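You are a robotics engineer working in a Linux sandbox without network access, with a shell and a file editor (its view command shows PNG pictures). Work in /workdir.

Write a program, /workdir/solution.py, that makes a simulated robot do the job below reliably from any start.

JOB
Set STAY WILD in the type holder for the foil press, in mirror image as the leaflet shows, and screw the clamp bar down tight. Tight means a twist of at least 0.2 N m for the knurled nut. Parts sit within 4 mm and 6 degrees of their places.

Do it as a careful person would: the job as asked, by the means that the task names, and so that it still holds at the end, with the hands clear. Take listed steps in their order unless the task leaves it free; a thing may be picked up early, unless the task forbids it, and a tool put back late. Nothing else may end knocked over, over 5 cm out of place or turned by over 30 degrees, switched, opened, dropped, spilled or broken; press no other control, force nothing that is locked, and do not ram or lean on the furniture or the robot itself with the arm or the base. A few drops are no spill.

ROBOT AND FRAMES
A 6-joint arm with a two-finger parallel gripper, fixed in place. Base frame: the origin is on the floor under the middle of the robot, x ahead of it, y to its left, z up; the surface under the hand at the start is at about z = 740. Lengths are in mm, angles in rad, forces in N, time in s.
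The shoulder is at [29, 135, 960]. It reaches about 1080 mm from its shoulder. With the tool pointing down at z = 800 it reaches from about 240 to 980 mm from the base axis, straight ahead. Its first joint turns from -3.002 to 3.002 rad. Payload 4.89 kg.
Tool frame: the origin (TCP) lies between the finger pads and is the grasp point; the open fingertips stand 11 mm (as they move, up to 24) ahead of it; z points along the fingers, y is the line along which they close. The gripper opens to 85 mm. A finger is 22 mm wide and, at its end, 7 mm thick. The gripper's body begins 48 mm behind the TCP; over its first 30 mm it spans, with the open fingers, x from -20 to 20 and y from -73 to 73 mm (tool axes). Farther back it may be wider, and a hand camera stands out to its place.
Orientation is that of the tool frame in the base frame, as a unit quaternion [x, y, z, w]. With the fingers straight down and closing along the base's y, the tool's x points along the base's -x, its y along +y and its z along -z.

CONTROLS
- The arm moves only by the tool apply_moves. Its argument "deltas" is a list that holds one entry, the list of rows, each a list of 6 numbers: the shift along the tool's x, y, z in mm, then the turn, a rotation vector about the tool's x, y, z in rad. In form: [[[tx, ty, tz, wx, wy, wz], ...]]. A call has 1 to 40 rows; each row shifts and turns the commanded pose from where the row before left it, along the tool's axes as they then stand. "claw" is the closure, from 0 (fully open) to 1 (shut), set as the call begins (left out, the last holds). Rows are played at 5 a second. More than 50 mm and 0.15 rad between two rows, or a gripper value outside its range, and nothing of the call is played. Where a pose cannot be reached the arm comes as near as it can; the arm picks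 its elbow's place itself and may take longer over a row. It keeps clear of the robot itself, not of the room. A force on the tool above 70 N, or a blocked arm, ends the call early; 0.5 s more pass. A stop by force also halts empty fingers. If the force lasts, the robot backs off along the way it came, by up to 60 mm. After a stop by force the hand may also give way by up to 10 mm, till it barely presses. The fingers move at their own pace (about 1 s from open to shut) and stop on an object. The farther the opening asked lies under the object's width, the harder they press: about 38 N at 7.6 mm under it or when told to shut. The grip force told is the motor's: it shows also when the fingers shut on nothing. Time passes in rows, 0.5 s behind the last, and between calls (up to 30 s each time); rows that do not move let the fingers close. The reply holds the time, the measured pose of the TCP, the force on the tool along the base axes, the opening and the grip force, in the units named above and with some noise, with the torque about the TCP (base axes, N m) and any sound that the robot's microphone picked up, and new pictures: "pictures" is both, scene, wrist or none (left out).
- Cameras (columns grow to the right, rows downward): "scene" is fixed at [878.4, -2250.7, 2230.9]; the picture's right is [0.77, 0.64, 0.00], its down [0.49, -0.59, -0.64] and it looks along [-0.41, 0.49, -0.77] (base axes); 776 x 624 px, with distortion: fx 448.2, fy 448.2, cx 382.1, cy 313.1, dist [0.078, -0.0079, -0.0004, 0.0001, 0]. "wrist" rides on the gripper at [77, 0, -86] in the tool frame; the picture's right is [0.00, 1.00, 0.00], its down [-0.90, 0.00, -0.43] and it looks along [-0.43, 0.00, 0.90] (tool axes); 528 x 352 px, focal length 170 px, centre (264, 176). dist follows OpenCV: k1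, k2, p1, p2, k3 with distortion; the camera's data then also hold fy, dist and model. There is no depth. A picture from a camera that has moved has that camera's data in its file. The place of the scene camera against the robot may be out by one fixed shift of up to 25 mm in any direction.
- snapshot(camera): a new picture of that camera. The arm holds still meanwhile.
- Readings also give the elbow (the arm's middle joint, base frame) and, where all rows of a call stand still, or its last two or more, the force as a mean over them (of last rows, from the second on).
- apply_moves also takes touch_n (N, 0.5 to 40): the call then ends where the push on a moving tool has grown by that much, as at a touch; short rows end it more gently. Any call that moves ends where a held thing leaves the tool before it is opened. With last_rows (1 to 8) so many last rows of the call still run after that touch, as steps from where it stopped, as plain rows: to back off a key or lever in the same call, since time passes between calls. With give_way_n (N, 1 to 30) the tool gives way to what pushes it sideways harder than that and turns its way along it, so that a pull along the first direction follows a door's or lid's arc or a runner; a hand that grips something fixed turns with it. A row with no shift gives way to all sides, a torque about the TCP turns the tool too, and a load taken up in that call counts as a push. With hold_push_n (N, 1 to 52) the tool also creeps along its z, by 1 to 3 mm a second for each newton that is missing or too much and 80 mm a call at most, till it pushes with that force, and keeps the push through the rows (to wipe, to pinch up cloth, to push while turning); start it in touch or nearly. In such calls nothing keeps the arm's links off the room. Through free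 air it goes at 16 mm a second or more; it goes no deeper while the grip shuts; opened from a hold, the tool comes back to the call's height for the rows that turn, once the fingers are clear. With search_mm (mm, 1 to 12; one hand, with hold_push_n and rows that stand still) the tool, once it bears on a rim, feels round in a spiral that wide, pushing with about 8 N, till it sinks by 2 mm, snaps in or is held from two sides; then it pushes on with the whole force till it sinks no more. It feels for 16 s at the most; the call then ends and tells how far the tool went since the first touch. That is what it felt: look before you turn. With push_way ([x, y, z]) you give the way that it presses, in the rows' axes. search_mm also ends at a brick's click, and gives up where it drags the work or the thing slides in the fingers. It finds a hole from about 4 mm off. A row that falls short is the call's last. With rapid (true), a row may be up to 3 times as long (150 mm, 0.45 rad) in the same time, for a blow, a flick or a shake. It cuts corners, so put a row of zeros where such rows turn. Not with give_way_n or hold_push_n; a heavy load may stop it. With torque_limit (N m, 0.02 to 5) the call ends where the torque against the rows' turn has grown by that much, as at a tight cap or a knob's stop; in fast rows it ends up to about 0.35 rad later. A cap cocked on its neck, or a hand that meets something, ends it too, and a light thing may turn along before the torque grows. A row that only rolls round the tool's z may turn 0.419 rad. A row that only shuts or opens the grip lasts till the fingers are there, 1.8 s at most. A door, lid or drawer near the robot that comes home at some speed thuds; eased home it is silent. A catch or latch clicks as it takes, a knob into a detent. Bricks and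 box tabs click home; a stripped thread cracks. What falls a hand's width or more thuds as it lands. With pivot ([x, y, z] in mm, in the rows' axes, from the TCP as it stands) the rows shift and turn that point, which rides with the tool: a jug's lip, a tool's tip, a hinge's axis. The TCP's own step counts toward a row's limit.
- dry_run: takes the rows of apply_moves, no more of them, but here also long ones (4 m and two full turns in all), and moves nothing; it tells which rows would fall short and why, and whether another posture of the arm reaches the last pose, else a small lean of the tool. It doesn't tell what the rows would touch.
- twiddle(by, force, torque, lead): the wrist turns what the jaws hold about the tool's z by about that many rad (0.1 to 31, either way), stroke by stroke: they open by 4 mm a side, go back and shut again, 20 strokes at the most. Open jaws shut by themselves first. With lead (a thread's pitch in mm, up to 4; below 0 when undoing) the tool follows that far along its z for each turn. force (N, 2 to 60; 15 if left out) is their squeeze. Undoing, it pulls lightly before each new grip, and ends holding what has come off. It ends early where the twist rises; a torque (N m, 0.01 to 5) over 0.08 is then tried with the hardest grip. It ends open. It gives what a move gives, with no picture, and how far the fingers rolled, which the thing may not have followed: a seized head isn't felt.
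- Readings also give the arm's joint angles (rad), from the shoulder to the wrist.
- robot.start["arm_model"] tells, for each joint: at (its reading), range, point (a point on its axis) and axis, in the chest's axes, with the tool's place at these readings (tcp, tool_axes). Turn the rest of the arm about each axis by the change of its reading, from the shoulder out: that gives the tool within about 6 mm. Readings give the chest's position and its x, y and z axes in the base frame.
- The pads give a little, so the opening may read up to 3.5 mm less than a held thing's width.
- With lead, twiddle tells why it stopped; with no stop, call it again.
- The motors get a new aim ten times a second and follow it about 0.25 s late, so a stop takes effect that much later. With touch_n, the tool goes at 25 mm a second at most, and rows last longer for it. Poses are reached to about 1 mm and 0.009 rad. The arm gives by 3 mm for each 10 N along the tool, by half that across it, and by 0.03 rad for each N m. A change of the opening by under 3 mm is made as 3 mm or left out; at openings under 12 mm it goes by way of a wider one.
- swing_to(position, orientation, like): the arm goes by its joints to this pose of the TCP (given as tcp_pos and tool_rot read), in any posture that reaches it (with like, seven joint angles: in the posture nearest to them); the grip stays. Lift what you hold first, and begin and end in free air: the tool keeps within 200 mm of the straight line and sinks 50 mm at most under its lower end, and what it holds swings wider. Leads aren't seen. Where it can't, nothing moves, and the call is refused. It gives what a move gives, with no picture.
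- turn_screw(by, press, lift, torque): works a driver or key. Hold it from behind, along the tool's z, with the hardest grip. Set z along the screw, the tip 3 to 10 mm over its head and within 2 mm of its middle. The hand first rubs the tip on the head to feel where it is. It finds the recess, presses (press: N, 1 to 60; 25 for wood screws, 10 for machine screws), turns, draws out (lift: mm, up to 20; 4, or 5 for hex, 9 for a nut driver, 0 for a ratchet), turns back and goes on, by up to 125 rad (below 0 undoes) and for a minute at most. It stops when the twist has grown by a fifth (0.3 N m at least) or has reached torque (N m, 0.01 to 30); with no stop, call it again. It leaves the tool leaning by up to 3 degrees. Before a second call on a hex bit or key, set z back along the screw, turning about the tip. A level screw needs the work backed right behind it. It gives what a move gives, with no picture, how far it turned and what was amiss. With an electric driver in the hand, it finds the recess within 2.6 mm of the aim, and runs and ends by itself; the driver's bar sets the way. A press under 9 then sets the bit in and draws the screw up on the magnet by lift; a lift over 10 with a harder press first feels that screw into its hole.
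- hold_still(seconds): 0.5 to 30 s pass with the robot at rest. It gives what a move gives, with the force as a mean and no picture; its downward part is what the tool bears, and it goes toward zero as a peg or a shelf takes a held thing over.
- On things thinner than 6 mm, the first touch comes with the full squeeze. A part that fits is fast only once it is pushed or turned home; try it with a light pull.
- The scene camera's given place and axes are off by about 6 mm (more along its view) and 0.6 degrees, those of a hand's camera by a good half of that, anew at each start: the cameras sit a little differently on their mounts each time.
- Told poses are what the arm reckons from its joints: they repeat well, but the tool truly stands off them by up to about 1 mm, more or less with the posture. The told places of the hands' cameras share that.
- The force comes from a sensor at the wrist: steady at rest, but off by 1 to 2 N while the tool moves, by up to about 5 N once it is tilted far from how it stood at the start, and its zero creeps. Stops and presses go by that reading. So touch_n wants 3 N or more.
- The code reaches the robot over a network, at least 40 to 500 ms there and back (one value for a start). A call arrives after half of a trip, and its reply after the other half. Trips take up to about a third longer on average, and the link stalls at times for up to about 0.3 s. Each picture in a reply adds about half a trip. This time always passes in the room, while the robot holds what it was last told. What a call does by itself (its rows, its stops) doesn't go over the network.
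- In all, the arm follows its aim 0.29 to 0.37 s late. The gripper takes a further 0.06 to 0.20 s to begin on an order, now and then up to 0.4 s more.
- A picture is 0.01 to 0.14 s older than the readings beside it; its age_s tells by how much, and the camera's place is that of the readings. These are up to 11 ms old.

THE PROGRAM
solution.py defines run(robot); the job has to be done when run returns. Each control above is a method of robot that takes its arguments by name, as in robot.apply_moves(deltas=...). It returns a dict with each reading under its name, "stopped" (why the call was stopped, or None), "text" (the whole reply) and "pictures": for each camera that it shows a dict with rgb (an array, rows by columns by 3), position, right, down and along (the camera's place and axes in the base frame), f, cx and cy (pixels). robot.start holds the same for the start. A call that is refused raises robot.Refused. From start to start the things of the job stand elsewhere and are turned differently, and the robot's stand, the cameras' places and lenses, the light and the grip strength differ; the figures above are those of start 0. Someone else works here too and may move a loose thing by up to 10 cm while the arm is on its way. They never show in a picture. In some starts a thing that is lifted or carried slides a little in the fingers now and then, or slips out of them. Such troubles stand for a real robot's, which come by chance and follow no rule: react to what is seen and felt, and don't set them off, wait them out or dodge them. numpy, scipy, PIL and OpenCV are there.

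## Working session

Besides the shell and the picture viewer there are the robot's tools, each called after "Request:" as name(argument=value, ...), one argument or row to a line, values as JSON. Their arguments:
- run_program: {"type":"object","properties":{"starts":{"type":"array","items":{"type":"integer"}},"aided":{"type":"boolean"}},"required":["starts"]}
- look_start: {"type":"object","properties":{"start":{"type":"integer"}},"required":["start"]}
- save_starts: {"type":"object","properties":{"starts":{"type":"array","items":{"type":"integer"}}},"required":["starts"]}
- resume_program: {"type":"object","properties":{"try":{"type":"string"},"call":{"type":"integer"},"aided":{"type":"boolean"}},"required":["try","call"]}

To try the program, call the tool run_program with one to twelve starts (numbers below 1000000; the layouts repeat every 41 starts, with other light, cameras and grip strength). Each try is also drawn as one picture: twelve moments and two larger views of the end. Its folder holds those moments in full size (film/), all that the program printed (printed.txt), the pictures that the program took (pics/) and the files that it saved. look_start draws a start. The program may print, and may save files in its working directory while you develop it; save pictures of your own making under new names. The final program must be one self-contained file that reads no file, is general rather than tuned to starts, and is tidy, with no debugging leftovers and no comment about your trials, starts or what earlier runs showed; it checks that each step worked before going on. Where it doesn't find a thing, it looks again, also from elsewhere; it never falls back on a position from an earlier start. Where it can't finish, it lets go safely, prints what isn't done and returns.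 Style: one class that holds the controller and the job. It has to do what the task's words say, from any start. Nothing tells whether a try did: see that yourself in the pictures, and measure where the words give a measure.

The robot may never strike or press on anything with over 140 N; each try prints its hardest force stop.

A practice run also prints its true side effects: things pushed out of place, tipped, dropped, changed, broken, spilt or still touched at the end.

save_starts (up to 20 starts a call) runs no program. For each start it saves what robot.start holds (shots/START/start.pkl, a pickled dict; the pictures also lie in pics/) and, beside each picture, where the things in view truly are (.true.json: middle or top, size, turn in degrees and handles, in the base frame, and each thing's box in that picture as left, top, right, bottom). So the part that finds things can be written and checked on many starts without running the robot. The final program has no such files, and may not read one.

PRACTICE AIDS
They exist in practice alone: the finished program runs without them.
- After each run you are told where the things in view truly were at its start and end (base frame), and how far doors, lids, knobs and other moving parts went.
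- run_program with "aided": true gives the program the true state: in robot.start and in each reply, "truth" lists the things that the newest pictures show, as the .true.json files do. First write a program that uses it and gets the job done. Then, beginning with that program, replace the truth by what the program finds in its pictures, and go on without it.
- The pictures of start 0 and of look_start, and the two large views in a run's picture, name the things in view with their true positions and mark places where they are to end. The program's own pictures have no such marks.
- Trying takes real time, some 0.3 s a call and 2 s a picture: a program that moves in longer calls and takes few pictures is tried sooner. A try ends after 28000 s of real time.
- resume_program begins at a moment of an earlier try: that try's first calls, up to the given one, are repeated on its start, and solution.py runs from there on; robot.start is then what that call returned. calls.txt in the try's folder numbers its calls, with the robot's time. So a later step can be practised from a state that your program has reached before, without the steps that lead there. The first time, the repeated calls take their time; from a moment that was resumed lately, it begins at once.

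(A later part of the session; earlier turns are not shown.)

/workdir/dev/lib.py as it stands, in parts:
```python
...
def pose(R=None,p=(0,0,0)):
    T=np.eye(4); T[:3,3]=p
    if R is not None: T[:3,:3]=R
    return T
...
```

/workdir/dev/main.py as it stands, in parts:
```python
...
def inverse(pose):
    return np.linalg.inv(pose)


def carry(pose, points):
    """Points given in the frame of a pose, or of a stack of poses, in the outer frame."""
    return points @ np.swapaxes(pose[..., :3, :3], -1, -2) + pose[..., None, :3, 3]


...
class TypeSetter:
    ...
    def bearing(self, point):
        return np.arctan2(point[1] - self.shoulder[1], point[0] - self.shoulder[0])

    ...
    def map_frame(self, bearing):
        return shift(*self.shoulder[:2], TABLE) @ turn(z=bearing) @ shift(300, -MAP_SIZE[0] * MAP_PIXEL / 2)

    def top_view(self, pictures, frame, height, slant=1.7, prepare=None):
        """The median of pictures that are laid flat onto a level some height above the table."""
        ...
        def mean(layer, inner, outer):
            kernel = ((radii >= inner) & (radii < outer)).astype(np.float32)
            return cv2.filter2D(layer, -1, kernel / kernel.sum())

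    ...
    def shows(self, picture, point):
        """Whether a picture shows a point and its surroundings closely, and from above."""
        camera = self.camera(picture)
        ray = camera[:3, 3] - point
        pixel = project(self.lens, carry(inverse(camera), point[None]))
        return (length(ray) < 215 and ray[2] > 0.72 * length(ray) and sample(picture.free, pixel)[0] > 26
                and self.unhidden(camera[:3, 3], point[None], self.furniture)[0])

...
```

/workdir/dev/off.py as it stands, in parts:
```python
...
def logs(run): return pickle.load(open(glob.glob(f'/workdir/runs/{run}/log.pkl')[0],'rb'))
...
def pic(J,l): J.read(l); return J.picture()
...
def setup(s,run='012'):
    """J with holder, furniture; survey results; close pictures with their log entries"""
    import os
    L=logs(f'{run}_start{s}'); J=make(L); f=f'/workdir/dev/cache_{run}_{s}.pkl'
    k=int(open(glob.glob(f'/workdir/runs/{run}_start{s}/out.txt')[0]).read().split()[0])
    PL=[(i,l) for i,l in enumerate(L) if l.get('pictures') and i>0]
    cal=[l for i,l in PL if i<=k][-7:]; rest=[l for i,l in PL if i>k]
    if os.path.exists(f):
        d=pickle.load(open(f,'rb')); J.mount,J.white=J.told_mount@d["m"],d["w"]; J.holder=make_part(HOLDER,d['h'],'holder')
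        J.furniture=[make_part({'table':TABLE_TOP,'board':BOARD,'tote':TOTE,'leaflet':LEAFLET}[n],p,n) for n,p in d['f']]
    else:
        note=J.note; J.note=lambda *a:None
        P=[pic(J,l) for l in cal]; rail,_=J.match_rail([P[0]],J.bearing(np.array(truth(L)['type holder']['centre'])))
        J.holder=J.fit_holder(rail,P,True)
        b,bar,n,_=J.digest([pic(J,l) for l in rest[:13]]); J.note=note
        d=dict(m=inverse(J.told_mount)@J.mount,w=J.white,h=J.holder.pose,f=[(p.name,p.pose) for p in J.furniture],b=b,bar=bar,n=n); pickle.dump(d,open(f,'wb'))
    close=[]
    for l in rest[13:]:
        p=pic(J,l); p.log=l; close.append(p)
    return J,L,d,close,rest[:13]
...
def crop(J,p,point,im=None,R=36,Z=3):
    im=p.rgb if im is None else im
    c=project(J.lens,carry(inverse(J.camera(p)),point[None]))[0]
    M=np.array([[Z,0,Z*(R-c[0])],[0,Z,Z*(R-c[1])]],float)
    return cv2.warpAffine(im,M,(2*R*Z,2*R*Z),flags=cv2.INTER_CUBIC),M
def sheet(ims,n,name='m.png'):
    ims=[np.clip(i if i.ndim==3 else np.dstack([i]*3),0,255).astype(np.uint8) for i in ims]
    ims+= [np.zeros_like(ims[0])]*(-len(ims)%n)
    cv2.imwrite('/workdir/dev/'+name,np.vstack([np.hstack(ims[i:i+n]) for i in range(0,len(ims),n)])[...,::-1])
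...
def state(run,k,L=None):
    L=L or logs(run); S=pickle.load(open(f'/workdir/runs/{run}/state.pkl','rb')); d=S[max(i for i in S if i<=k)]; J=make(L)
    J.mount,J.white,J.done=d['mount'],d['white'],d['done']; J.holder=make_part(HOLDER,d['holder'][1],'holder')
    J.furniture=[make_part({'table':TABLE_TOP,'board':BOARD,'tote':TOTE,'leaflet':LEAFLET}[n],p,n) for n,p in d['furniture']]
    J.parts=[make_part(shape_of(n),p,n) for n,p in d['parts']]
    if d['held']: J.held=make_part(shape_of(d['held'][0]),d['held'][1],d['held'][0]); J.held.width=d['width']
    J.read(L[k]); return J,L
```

View /workdir/dev/m.png

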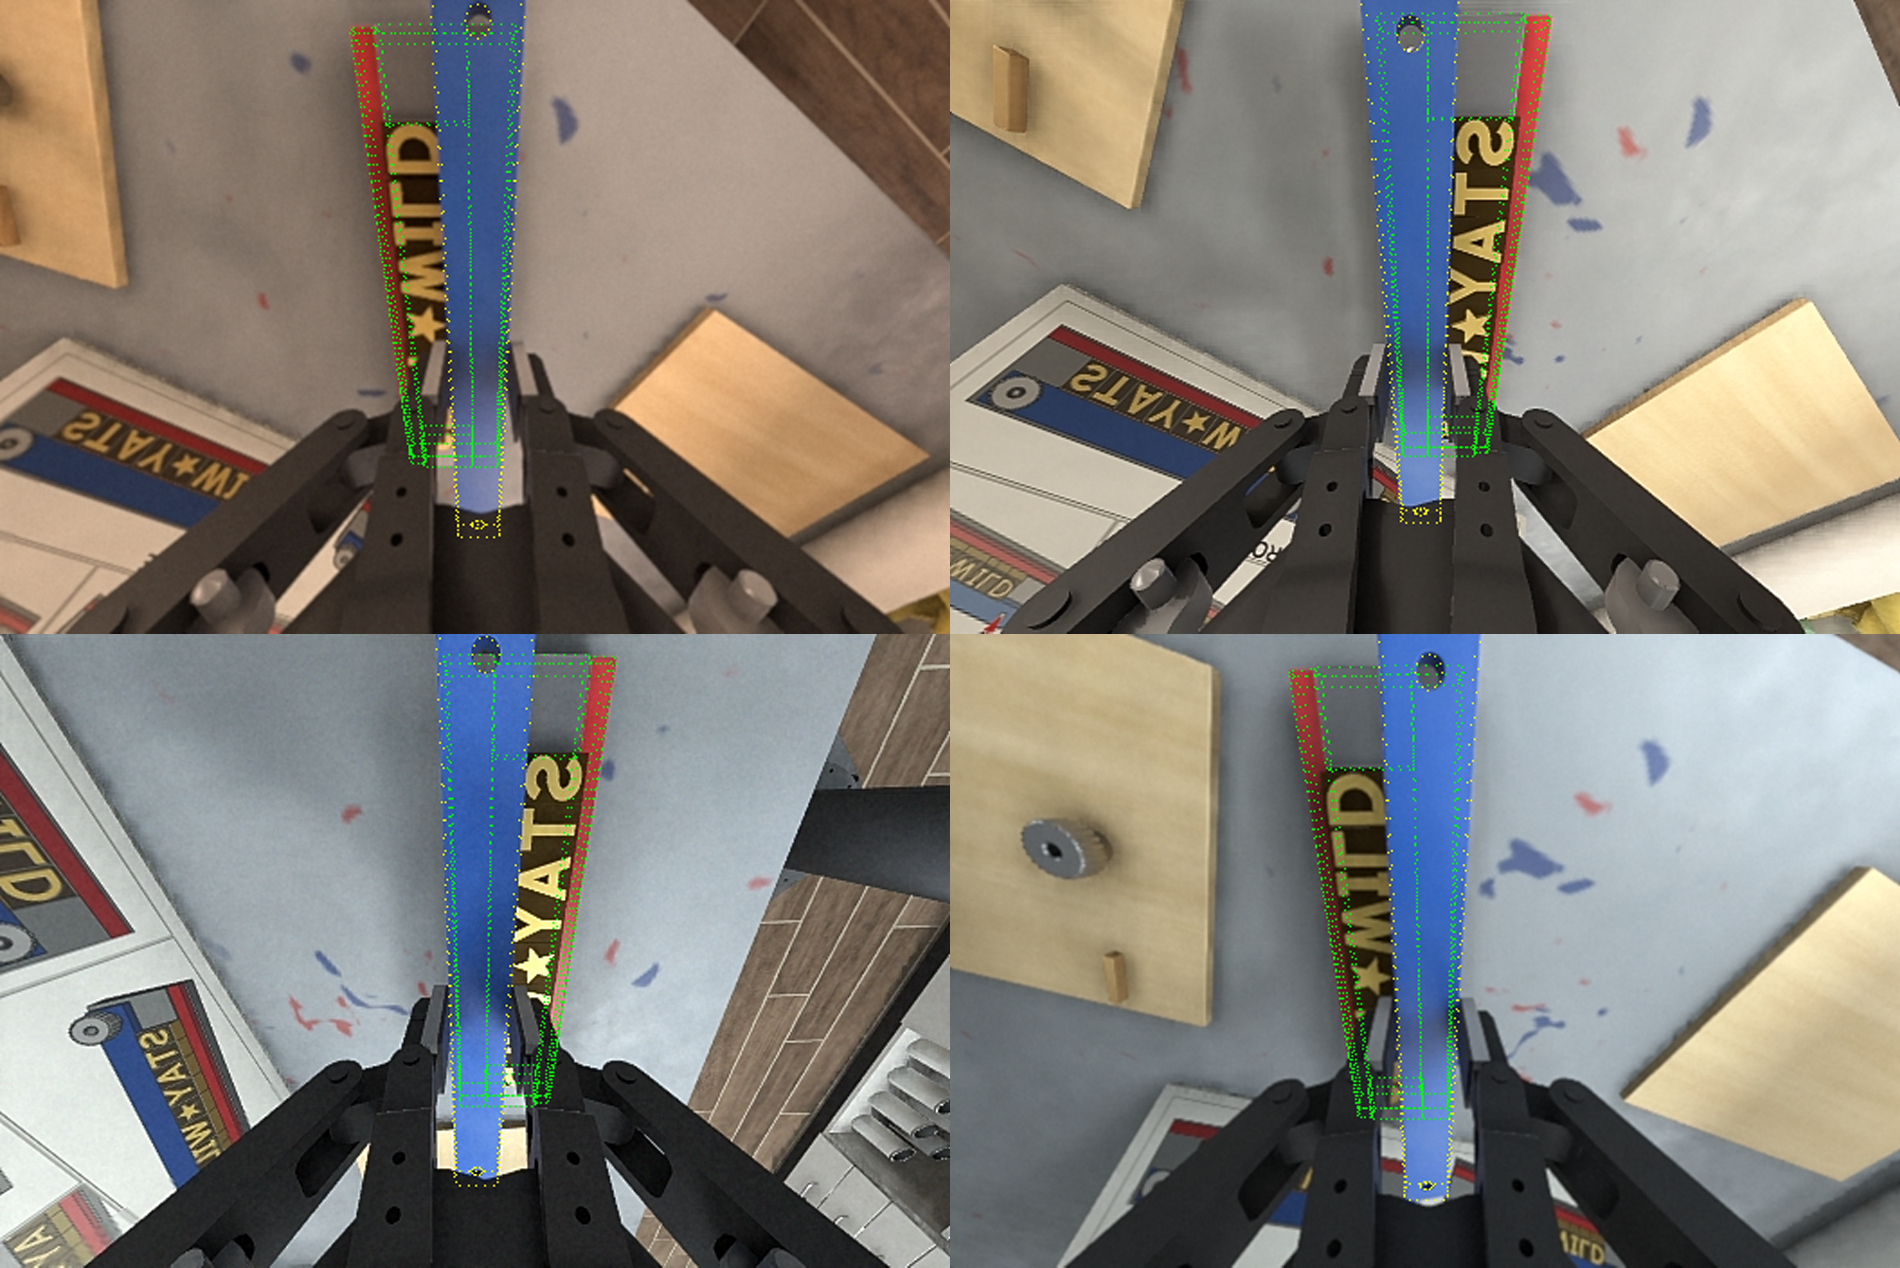

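```bash
cd /workdir/dev; sed -n '/^ 26[0-9]/,$p' ../runs/014_start4/out.txt | cut -c1-200 | grep -vE "leaflet|tote|tighten|twiddle" | head -90; python - <<'E'
from off import *
for s,a in ((4,255),(15,205)):
    L=logs(f'014_start{s}'); last=None
    for k in range(a,len(L)):
        n=sorted((t['centre'],t['tilt'],t['foot_top_z']) for t in L[k].get('truth') or [] if 'nut' in t['name'])
        for x in n:
            if last is None: last=[]
            if x not in last: print(s,k,x); last.append(x)
E
```

```text
 260  729.6 closed 24.4 38.2 [-0.38 -0.18  0.05 -0.   -0.    0.01]
 262  733.6 MISHAP first nut the part slipped out of the fingers [477.2 535.2 828.8]
 266  741.8 confirm first nut 0.68 0.68 48 [ 1.09  0.54 -0.   -0.    0.    0.  ]
 267  745.0 confirm first nut 0.56 0.56 48 [ 0.11 -0.05  0.    0.   -0.   -0.  ]
 268  746.7 closed 25.3 38.7 [ 0.77  0.2  -0.79 -0.    0.    0.01]
 270  752.5 hold first nut [0.54 0.54 0.54] 32 slid [-0.01 -0.01 -0.69 -0.   -0.   -0.  ]
 270  752.5 holder 0.74 56 [ 0.    0.66 -0.    0.   -0.   -0.  ]
 272  757.4 stud [ 0.    0.22 -7.95] True
 304  989.9 nut [543.24 425.19 740.  ] [550.18 417.92 742.89] 0.22 0.7
 308 1010.0 nut [224.16 896.6  748.  ] [231.64 897.85 740.95] 0.14 0.44
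 312 1027.8 nut [-151.47  945.57  740.  ] [-157.17  939.71  746.89] 0.12 0.0
 312 1027.8 nut [204.17 876.59 748.  ] [216.23 864.37 747.37] 0.13 0.7
 312 1027.8 nut [-169.46  921.56  740.  ] [-174.93  916.96  735.95] 0.15 0.0
 315 1038.2 nut [158.36 568.56 740.  ] [152.16 564.7  744.11] 0.14 0.0
 315 1038.2 stock
 331 1089.3 nut [543.24 425.19 740.  ] [548.92 416.03 744.59] 0.26 0.74
 334 1104.1 nut [204.57 883.79 740.  ] [209.99 875.34 739.37] 0.13 0.54
 335 1108.8 nut [601.19 509.23 740.  ] [594.57 508.6  740.26] 0.38 0.55
 335 1108.8 stock first nut[600 511 750]/32
 335 1108.8 detour second nut skew 0 0.8 45 25 5.4 1.0
 336 1113.9 confirm second nut 0.39 0.39 48 [-0.37  0.57 -0.09  0.03  0.01 -0.04]
 337 1117.0 confirm second nut 0.34 0.34 48 [ 0.32 -0.95 -0.01 -0.03 -0.01  0.06]
 338 1118.6 closed 25.3 38.7 [-0.78  0.66 -0.17 -0.    0.   -0.01]
 339 1120.8 put down True [619.07 403.61 748.  ] 29.82
 340 1123.4 hold second nut [0.29 0.35 0.28] 32 slid [-0.    0.01 -0.65 -0.    0.   -0.  ]
 342 1128.2 touched down [ 0.18 -0.65  0.31]
 347 1141.0 nut [619.24 402.97 760.31] [624.28 402.74 746.22] 0.18 0.0
 363 1193.0 nut [634.05 409.65 748.  ] [631.03 409.82 739.58] 0.57 0.0
 363 1193.0 stock first nut[631 410 752]/0
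 363 1193.0 detour second nut skew 0 0.09 45 25 0.0 1.0
 364 1203.1 confirm second nut 0.62 0.62 48 [ 0.65 -0.04 -0.01  0.    0.    0.  ]
 365 1206.3 confirm second nut 0.42 0.42 48 [ 0.13 -0.27  0.    0.    0.   -0.  ]
 366 1208.0 closed 24.4 38.7 [ 0.47  0.61  0.62  0.    0.01 -0.  ]
 367 1210.2 put down True [619.2  403.55 748.  ] 0.31
 368 1212.2 hold second nut [0.4  0.24 0.17] 31 slid [-0.03  0.01  1.55  0.   -0.   -0.  ]
 370 1217.2 touched down [ 0.7  -0.46 -5.48]
 375 1229.8 nut [619.85 403.11 754.52] [630.17 400.46 746.33] 0.44 0.6
 375 1229.8 detour second nut skew 0 0.02 45 25 8.25 1.0
 376 1237.2 confirm second nut 0.4 0.4 48 [-0.18 -0.22  0.08 -0.01  0.   -0.02]
 377 1240.3 confirm second nut 0.32 0.32 48 [ 0.3   0.27 -0.16  0.02 -0.    0.03]
 377 1240.3 MISHAP second nut the part is not where it was [624.2 403.7 778.1]
 395 1294.1 nut [619.26 403.24 748.  ] [618.62 403.57 739.66] 0.57 0.0
 395 1294.1 stock first nut[619 404 752]/0
 395 1294.1 detour second nut skew 0 0.11 45 25 0.0 1.0
 396 1304.5 confirm second nut 0.64 0.64 48 [ 0.4 -0.3 -0.   0.   0.   0. ]
 397 1307.8 confirm second nut 0.45 0.45 48 [ 0.11 -0.52 -0.01 -0.    0.    0.  ]
 398 1309.5 closed 24.4 38.5 [ 0.26  0.79  0.4  -0.01 -0.   -0.  ]
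 399 1311.7 put down True [618.75 403.4  748.  ] 0.09
 400 1313.7 hold second nut [0.38 0.33 0.17] 31 slid [-0.03  0.02  1.42  0.   -0.   -0.  ]
 402 1318.7 touched down [-0.17  0.47 -5.33]
 407 1331.3 nut [618.58 403.83 754.67] [629.49 400.93 745.95] 0.45 0.6
 407 1331.3 detour second nut skew 0 -0.14 45 25 8.76 1.0
 408 1338.8 confirm second nut 0.41 0.41 48 [ 0.1  -0.25 -0.12 -0.    0.   -0.  ]
 409 1342.1 confirm second nut 0.37 0.37 48 [-0.12  0.25  0.12 -0.01  0.   -0.01]
 410 1343.8 closed 24.9 38.9 [-0.87 -0.36 -0.68  0.    0.   -0.  ]
 411 1346.0 put down True [618.75 403.4  748.  ] 37.76
 412 1349.0 hold second nut [0.37 0.38 0.39] 32 slid [-0.05 -0.03 -2.04  0.   -0.    0.  ]
 414 1354.2 touched down [ 0.57 -0.07 -2.75]
 419 1368.5 nut [619.3  403.37 757.25] [616.49 403.4  743.65] 0.27 0.0
 435 1420.3 nut [608.85 406.03 748.  ] [607.95 405.56 740.2 ] 0.55 0.0
 435 1420.3 stock first nut[608 406 752]/0
 435 1420.3 detour second nut skew 0 0.11 45 25 0.0 1.0
 436 1428.2 confirm second nut 0.55 0.55 48 [-0.19 -0.23 -0.   -0.   -0.   -0.  ]
 437 1431.4 confirm second nut 0.44 0.44 48 [ 0.58 -0.62 -0.   -0.    0.    0.  ]
 438 1432.7 confirm second nut 0.44 0.44 48 [0.01 0.12 0.   0.   0.   0.  ]
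 439 1434.3 closed 24.9 38.6 [ 0.48 -0.34 -0.25  0.01  0.   -0.01]
 440 1436.5 put down True [618.9  403.53 748.  ] 0.12
 441 1438.5 hold second nut [0.43 0.41 0.11] 31 slid [-0.05  0.03  1.47 -0.   -0.   -0.  ]
 443 1443.5 touched down [ 0.    0.43 -3.82]
 448 1455.7 nut [618.89 403.93 756.18] [629.99 401.1  746.45] 0.46 0.58
 448 1455.7 detour second nut skew 0 -0.08 45 25 8.42 1.0
 449 1463.0 confirm second nut 0.39 0.39 48 [ 0.38  0.12 -0.21 -0.    0.   -0.  ]
 450 1466.2 confirm second nut 0.35 0.35 48 [-0.2  -0.13  0.11  0.   -0.    0.  ]
 451 1467.9 closed 25.3 38.3 [ 0.19 -0.33 -0.15 -0.    0.    0.  ]
 452 1470.0 put down True [618.9  403.53 748.  ] 30.07
 453 1472.9 hold second nut [0.36 0.28 0.37] 32 slid [ 0.11  0.05  2.86 -0.    0.   -0.  ]
 455 1477.4 touched down [-0.44 -0.43  2.63]
 460 1491.4 nut [618.53 403.09 762.63] [613.01 399.91 746.89] 0.25 0.0
 476 1542.8 nut [607.25 407.23 748.  ] [606.06 406.78 739.54] 0.6 0.0
 476 1542.8 stock first nut[606 407 752]/0
 476 1542.8 detour second nut skew 0 0.08 45 25 0.0 1.0
 477 1553.0 confirm second nut 0.6 0.6 48 [ 0.73 -0.22 -0.01 -0.    0.   -0.  ]
 478 1556.1 confirm second nut 0.4 0.4 48 [ 0.18 -0.49  0.    0.    0.   -0.  ]
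 479 1557.7 closed 24.4 39.0 [ 0.24 -0.06 -0.02  0.    0.    0.  ]
 480 1559.9 put down True [619.36 403.48 748.  ] 0.25
 481 1561.9 hold second nut [0.41 0.23 0.17] 31 slid [-0.04  0.02  1.7   0.   -0.   -0.  ]
 483 1567.0 touched down [-0.54  0.62 -5.17]
 488 1579.3 nut [618.83 404.11 754.83] [618.47 403.78 745.78] 0.43 0.0
 489 1584.4 confirm second nut 0.43 0.43 48 [-2.28 -0.95 -0.03 -0.    0.    0.  ]
 490 1587.5 confirm second nut 0.4 0.4 48 [-0.6  -0.83 -0.    0.   -0.   -0.  ]
4 255 ([660.0, 384.0, 758.0], 0, [748.0, 769.0])
4 255 ([716.0, 355.0, 758.0], 0, [748.0, 769.0])
4 260 ([660.0, 384.0, 759.0], 0, [748.0, 769.0])
4 261 ([659.0, 384.0, 799.0], 0, [788.0, 809.0])
4 262 ([605.0, 513.0, 750.0], 180, [740.0, 761.0])
4 268 ([716.0, 355.0, 759.0], 1, [748.0, 769.0])
4 269 ([716.0, 354.0, 798.0], 1, [787.0, 809.0])
4 270 ([380.0, 616.0, 816.0], 1, [806.0, 827.0])
4 271 ([380.0, 616.0, 799.0], 1, [788.0, 810.0])
4 272 ([380.0, 617.0, 786.0], 0, [776.0, 797.0])
4 273 ([380.0, 617.0, 784.0], 0, [773.0, 794.0])
4 274 ([380.0, 617.0, 781.0], 0, [771.0, 792.0])
4 275 ([380.0, 617.0, 780.0], 0, [770.0, 791.0])
4 338 ([604.0, 514.0, 751.0], 180, [740.0, 761.0])
4 339 ([605.0, 515.0, 790.0], 179, [780.0, 801.0])
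4 340 ([623.0, 407.0, 803.0], 148, [787.0, 820.0])
4 341 ([623.0, 407.0, 769.0], 148, [752.0, 786.0])
4 342 ([624.0, 406.0, 763.0], 149, [747.0, 780.0])
4 343 ([632.0, 411.0, 758.0], 180, [748.0, 769.0])
4 366 ([632.0, 411.0, 759.0], 180, [748.0, 769.0])
4 367 ([632.0, 411.0, 798.0], 180, [788.0, 809.0])
4 368 ([620.0, 404.0, 807.0], 179, [797.0, 818.0])
4 369 ([619.0, 405.0, 771.0], 179, [761.0, 782.0])
4 370 ([620.0, 404.0, 760.0], 180, [749.0, 771.0])
4 371 ([619.0, 404.0, 758.0], 180, [748.0, 769.0])
4 398 ([619.0, 404.0, 759.0], 180, [748.0, 769.0])
4 399 ([619.0, 404.0, 798.0], 180, [788.0, 809.0])
4 400 ([619.0, 404.0, 806.0], 180, [795.0, 817.0])
4 401 ([619.0, 405.0, 771.0], 180, [761.0, 782.0])
4 402 ([619.0, 405.0, 760.0], 180, [749.0, 770.0])
4 403 ([619.0, 405.0, 758.0], 180, [748.0, 769.0])
4 410 ([619.0, 403.0, 759.0], 179, [748.0, 769.0])
4 411 ([619.0, 403.0, 798.0], 179, [788.0, 809.0])
4 412 ([616.0, 404.0, 805.0], 146, [786.0, 823.0])
4 413 ([616.0, 404.0, 773.0], 146, [754.0, 791.0])
4 414 ([617.0, 404.0, 764.0], 146, [745.0, 782.0])
4 415 ([609.0, 406.0, 758.0], 180, [748.0, 769.0])
4 440 ([609.0, 406.0, 799.0], 180, [788.0, 809.0])
4 441 ([620.0, 404.0, 806.0], 180, [795.0, 817.0])
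4 442 ([620.0, 405.0, 769.0], 180, [758.0, 779.0])
4 443 ([620.0, 405.0, 759.0], 180, [748.0, 769.0])
4 444 ([620.0, 405.0, 758.0], 180, [748.0, 769.0])
4 452 ([620.0, 405.0, 798.0], 180, [787.0, 808.0])
4 453 ([617.0, 406.0, 804.0], 147, [786.0, 822.0])
4 454 ([616.0, 407.0, 767.0], 147, [749.0, 786.0])
4 455 ([616.0, 406.0, 764.0], 146, [745.0, 782.0])
4 456 ([607.0, 408.0, 758.0], 180, [748.0, 769.0])
4 479 ([607.0, 407.0, 759.0], 180, [748.0, 769.0])
4 480 ([607.0, 407.0, 799.0], 180, [788.0, 809.0])
4 481 ([619.0, 404.0, 807.0], 180, [796.0, 818.0])
4 482 ([621.0, 404.0, 772.0], 180, [761.0, 782.0])
4 483 ([619.0, 405.0, 761.0], 180, [750.0, 771.0])
4 492 ([619.0, 405.0, 798.0], 180, [787.0, 808.0])
4 493 ([505.0, 431.0, 817.0], 180, [807.0, 828.0])
4 495 ([505.0, 431.0, 857.0], 180, [846.0, 867.0])
4 496 ([578.0, 365.0, 801.0], 180, [791.0, 812.0])
4 497 ([579.0, 366.0, 767.0], 180, [757.0, 778.0])
4 498 ([579.0, 366.0, 759.0], 180, [748.0, 769.0])
4 499 ([579.0, 366.0, 758.0], 180, [748.0, 769.0])
4 507 ([579.0, 366.0, 798.0], 180, [788.0, 809.0])
4 508 ([577.0, 362.0, 807.0], 180, [796.0, 817.0])
4 509 ([578.0, 362.0, 771.0], 180, [761.0, 782.0])
4 510 ([578.0, 362.0, 760.0], 180, [750.0, 771.0])
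4 511 ([578.0, 362.0, 758.0], 180, [748.0, 769.0])
4 519 ([578.0, 361.0, 758.0], 180, [748.0, 769.0])
4 520 ([578.0, 361.0, 798.0], 180, [788.0, 809.0])
4 521 ([504.0, 431.0, 817.0], 179, [806.0, 828.0])
4 523 ([504.0, 431.0, 857.0], 179, [846.0, 867.0])
4 524 ([578.0, 366.0, 801.0], 180, [791.0, 812.0])
4 525 ([579.0, 366.0, 767.0], 180, [756.0, 777.0])
4 535 ([578.0, 365.0, 798.0], 180, [788.0, 809.0])
4 536 ([576.0, 362.0, 807.0], 179, [797.0, 818.0])
4 537 ([577.0, 362.0, 771.0], 180, [760.0, 781.0])
4 538 ([577.0, 361.0, 760.0], 180, [750.0, 771.0])
4 539 ([577.0, 361.0, 758.0], 180, [748.0, 769.0])
4 546 ([577.0, 362.0, 759.0], 180, [748.0, 769.0])
4 547 ([577.0, 362.0, 798.0], 180, [787.0, 808.0])
4 548 ([503.0, 428.0, 817.0], 180, [807.0, 828.0])
4 549 ([502.0, 427.0, 800.0], 180, [790.0, 811.0])
4 550 ([503.0, 427.0, 787.0], 180, [777.0, 798.0])
4 551 ([502.0, 427.0, 781.0], 180, [770.0, 791.0])
4 553 ([502.0, 427.0, 780.0], 180, [770.0, 791.0])
15 205 ([739.0, 413.0, 758.0], 0, [748.0, 769.0])
15 205 ([884.0, 313.0, 758.0], 0, [748.0, 769.0])
15 208 ([739.0, 414.0, 759.0], 0, [748.0, 769.0])
15 209 ([739.0, 414.0, 799.0], 0, [788.0, 810.0])
15 210 ([514.0, 551.0, 752.0], 65, [732.0, 773.0])
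15 211 ([517.0, 553.0, 752.0], 61, [732.0, 771.0])
15 216 ([884.0, 314.0, 759.0], 0, [748.0, 769.0])
15 217 ([884.0, 314.0, 799.0], 0, [788.0, 809.0])
15 218 ([453.0, 582.0, 814.0], 0, [803.0, 825.0])
15 219 ([452.0, 581.0, 798.0], 0, [787.0, 809.0])
15 220 ([452.0, 581.0, 793.0], 0, [783.0, 804.0])
15 221 ([451.0, 580.0, 786.0], 0, [776.0, 797.0])
15 222 ([451.0, 580.0, 783.0], 0, [773.0, 794.0])
15 223 ([451.0, 580.0, 781.0], 0, [770.0, 791.0])
15 224 ([451.0, 580.0, 780.0], 0, [770.0, 791.0])
```

```bash
cd /workdir/dev; cat > t23.py <<'E'
from off import *
ims=[]; data=[]
for s,a,b in ((4,262,548),(15,210,816)):
    run=f'014_start{s}'; J,L=state(run,a); n=0
    for k in range(a,b):
        if not L[k].get('pictures'): continue
        for t in L[k]['truth']:
            if 'nut' in t['name'] and t['tilt']>20 and t['centre'][2]<760:
                p=pic(J,L[k]); c=np.array(t['centre'])
                if J.shows(p,c):
                    data.append((s,k,c,t['tilt'],t['yaw']))
                    im,_=crop(J,p,c,R=26,Z=3); im=im.astype(np.float32); cv2.putText(im,f'{s}:{k} {t["tilt"]}',(2,12),0,0.4,(255,255,0),1); ims.append(im)
print(len(ims)); pickle.dump(data,open('tumbled.pkl','wb'))
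a=[i for i,d in zip(ims,data) if d[0]==4][::2][:24]; b=[i for i,d in zip(ims,data) if d[0]==15]; print(len(b)); b=b[::max(1,len(b)//24)][:24]
sheet(a+b,8)
E
python t23.py;  sed -n '/^ 21[0-9]/,$p' ../runs/014_start15/out.txt | cut -c1-200 | grep -vE "leaflet|tote|tighten|twiddle" | head -40
```

```text
103
21
 210  647.8 MISHAP first nut the part slipped out of the fingers [524.8 537.3 832.1]
 214  657.2 confirm first nut 0.55 0.55 48 [-0.46  0.21  0.    0.   -0.    0.  ]
 215  660.6 confirm first nut 0.49 0.49 48 [-0.5  -0.26 -0.    0.    0.   -0.  ]
 216  662.5 closed 24.8 29.4 [-0.45  0.94  0.52 -0.   -0.   -0.01]
 218  669.0 hold first nut [0.78 0.78 0.26] 31 slid [ 0.   -0.03  0.66  0.    0.   -0.  ]
 218  669.0 holder 0.82 42 [-0.01  0.17 -0.    0.   -0.    0.01]
 220  673.3 stud [ 0.24  0.25 -0.63] True
 221  677.0 search [-1.54  0.75 -8.13] stopped in row 5: it sank and bears again, or is held from two sides; the commanded pose is now the measured one
 256  917.5 nut [579.69 300.45 740.  ] [577.39 296.4  736.39] 0.21 0.23
 259  930.2 nut [-97.01 470.91 740.  ] [-101.68  472.47  734.27] 0.16 0.0
 262  940.8 nut [453.57 677.96 740.  ] [460.9  669.51 740.7 ] 0.17 0.75
 266  958.4 nut [560.09  28.77 740.  ] [557.27  34.08 730.52] 0.13 0.0
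 269  974.7 nut [417.27 642.15 740.  ] [417.36 631.13 743.13] 0.17 0.43
 271  980.2 nut [513.89 738.56 740.  ] [518.8  730.53 742.24] 0.21 0.55
 271  980.2 stock
 287 1035.1 nut [434.22 606.53 740.  ] [440.76 610.31 742.13] 0.2 0.0
 288 1037.7 nut [449.08 671.33 740.  ] [453.17 666.38 742.87] 0.17 0.29
 291 1048.2 nut [-101.44  471.5   740.  ] [-91.93 471.91 738.97] 0.18 0.45
 294 1059.5 nut [579.69 300.45 740.  ] [580.21 305.1  747.89] 0.21 0.51
 296 1066.3 nut [490.99 715.42 740.  ] [491.46 711.42 739.05] 0.15 0.0
 297 1069.4 nut [414.68 588.36 740.  ] [429.59 594.7  742.64] 0.14 0.77
 300 1079.9 nut [560.09  28.77 740.  ] [564.81  27.31 742.52] 0.14 0.0
 300 1079.9 stock
 316 1135.0 nut [440.26 597.61 740.  ] [438.98 592.83 748.12] 0.16 0.56
 320 1154.7 nut [-132.02 1033.07  740.  ] [-126.84 1032.16  745.11] 0.11 0.0
 324 1173.0 nut [579.69 300.45 740.  ] [576.52 301.39 743.23] 0.13 0.0
 326 1179.6 nut [496.59 723.71 740.  ] [499.37 729.31 741.4 ] 0.2 0.28
 328 1185.1 nut [597.3  769.06 740.  ] [598.41 773.67 740.04] 0.12 0.0
 329 1188.2 nut [414.68 588.36 740.  ] [438.4  600.78 743.17] 0.17 0.79
 333 1207.0 nut [-100.32  473.15  740.  ] [-104.74  470.01  733.23] 0.16 0.0
 333 1207.0 stock
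 349 1262.5 nut [440.26 597.61 740.  ] [432.88 583.62 741.14] 0.2 0.45
 352 1271.3 nut [579.69 300.45 740.  ] [556.43 290.75 746.23] 0.16 0.8
 354 1279.4 nut [515.01 740.22 740.  ] [512.59 734.46 736.37] 0.15 0.0
 354 1279.4 nut [416.87 584.46 740.  ] [436.43 590.28 738.99] 0.16 0.65
 358 1298.0 nut [556.78  31.01 740.  ] [558.85  33.16 739.17] 0.12 0.0
 360 1310.8 nut [417.27 642.15 740.  ] [418.9  640.22 732.96] 0.17 0.0
 360 1310.8 nut [443.53 670.26 740.  ] [451.32 659.76 741.23] 0.28 0.92
 360 1310.8 stock
 376 1367.2 nut [492.11 717.08 740.  ] [499.67 713.02 743.74] 0.21 0.48
```

View /workdir/dev/m.png

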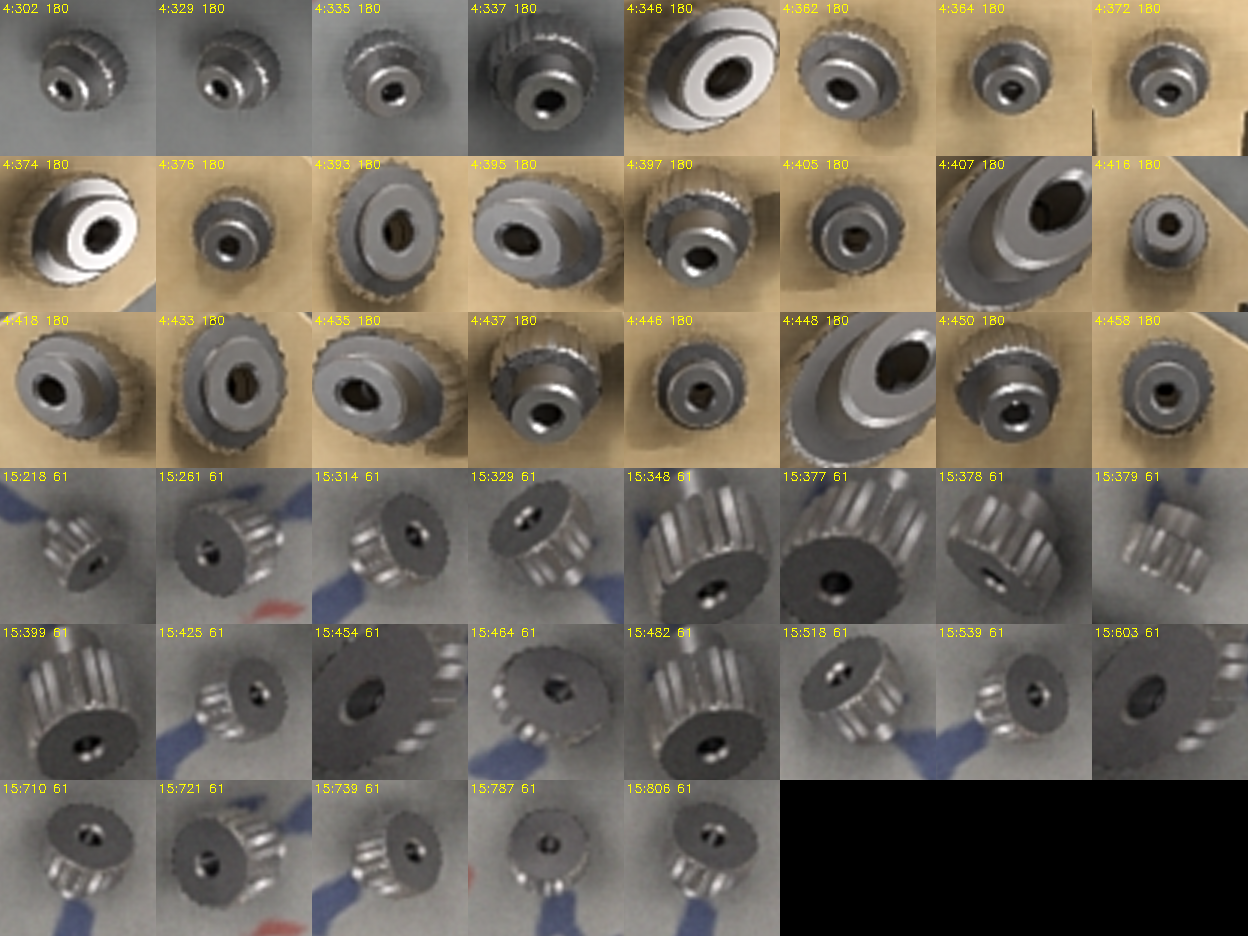

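```bash
cd /workdir/dev; cat >> off.py <<'E'
def surveys(run):
    """the picture lists of all surveys in a run, with the call at their end"""
    L=logs(run); ks=[int(l.split()[0]) for l in open(f'/workdir/runs/{run}/out.txt') if ' leaflet ' in l]; out=[]
    for k in ks:
        J,_=state(run,k+1,L); idx=[i for i in range(k+1) if L[i].get('pictures')][-13:]
        out.append((k,J,[pic(J,L[i]) for i in idx]))
    return L,out
E
cat > t24.py <<'E'
from off import *
ims=[]
for s,c in ((4,(605,513,750)),(15,(517,553,752))):
    L,S=surveys(f'014_start{s}'); k,J,P=[x for x in S if x[0]>(262 if s==4 else 210)][0]; P0=S[0][2]
    frame=J.map_frame(J.bearing(J.holder.pose[:3,3]))
    a=J.top_view(P0,frame,12); b=J.top_view(P,frame,12)
    e=J.top_view(P,frame,12,prepare=edge_strength)[...,0]; e0=J.top_view(P0,frame,12,prepare=edge_strength)[...,0]
    q=carry(inverse(frame),np.array([c],float))[0,:2]/2
    row=[b, np.abs(np.log(b+10)-np.log(a+10)).mean(-1)*800, e*3000, np.maximum(e-e0,0)*4000]
    for im in row:
        im=np.clip(im if im.ndim==3 else np.dstack([im]*3),0,255).astype(np.uint8).copy(); cv2.circle(im,tuple(q.astype(int).tolist()),16,(0,255,0),1); ims.append(im[60:700,:400])
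sheet(ims,4)
E
python t24.py
```

```text
(no output)
```

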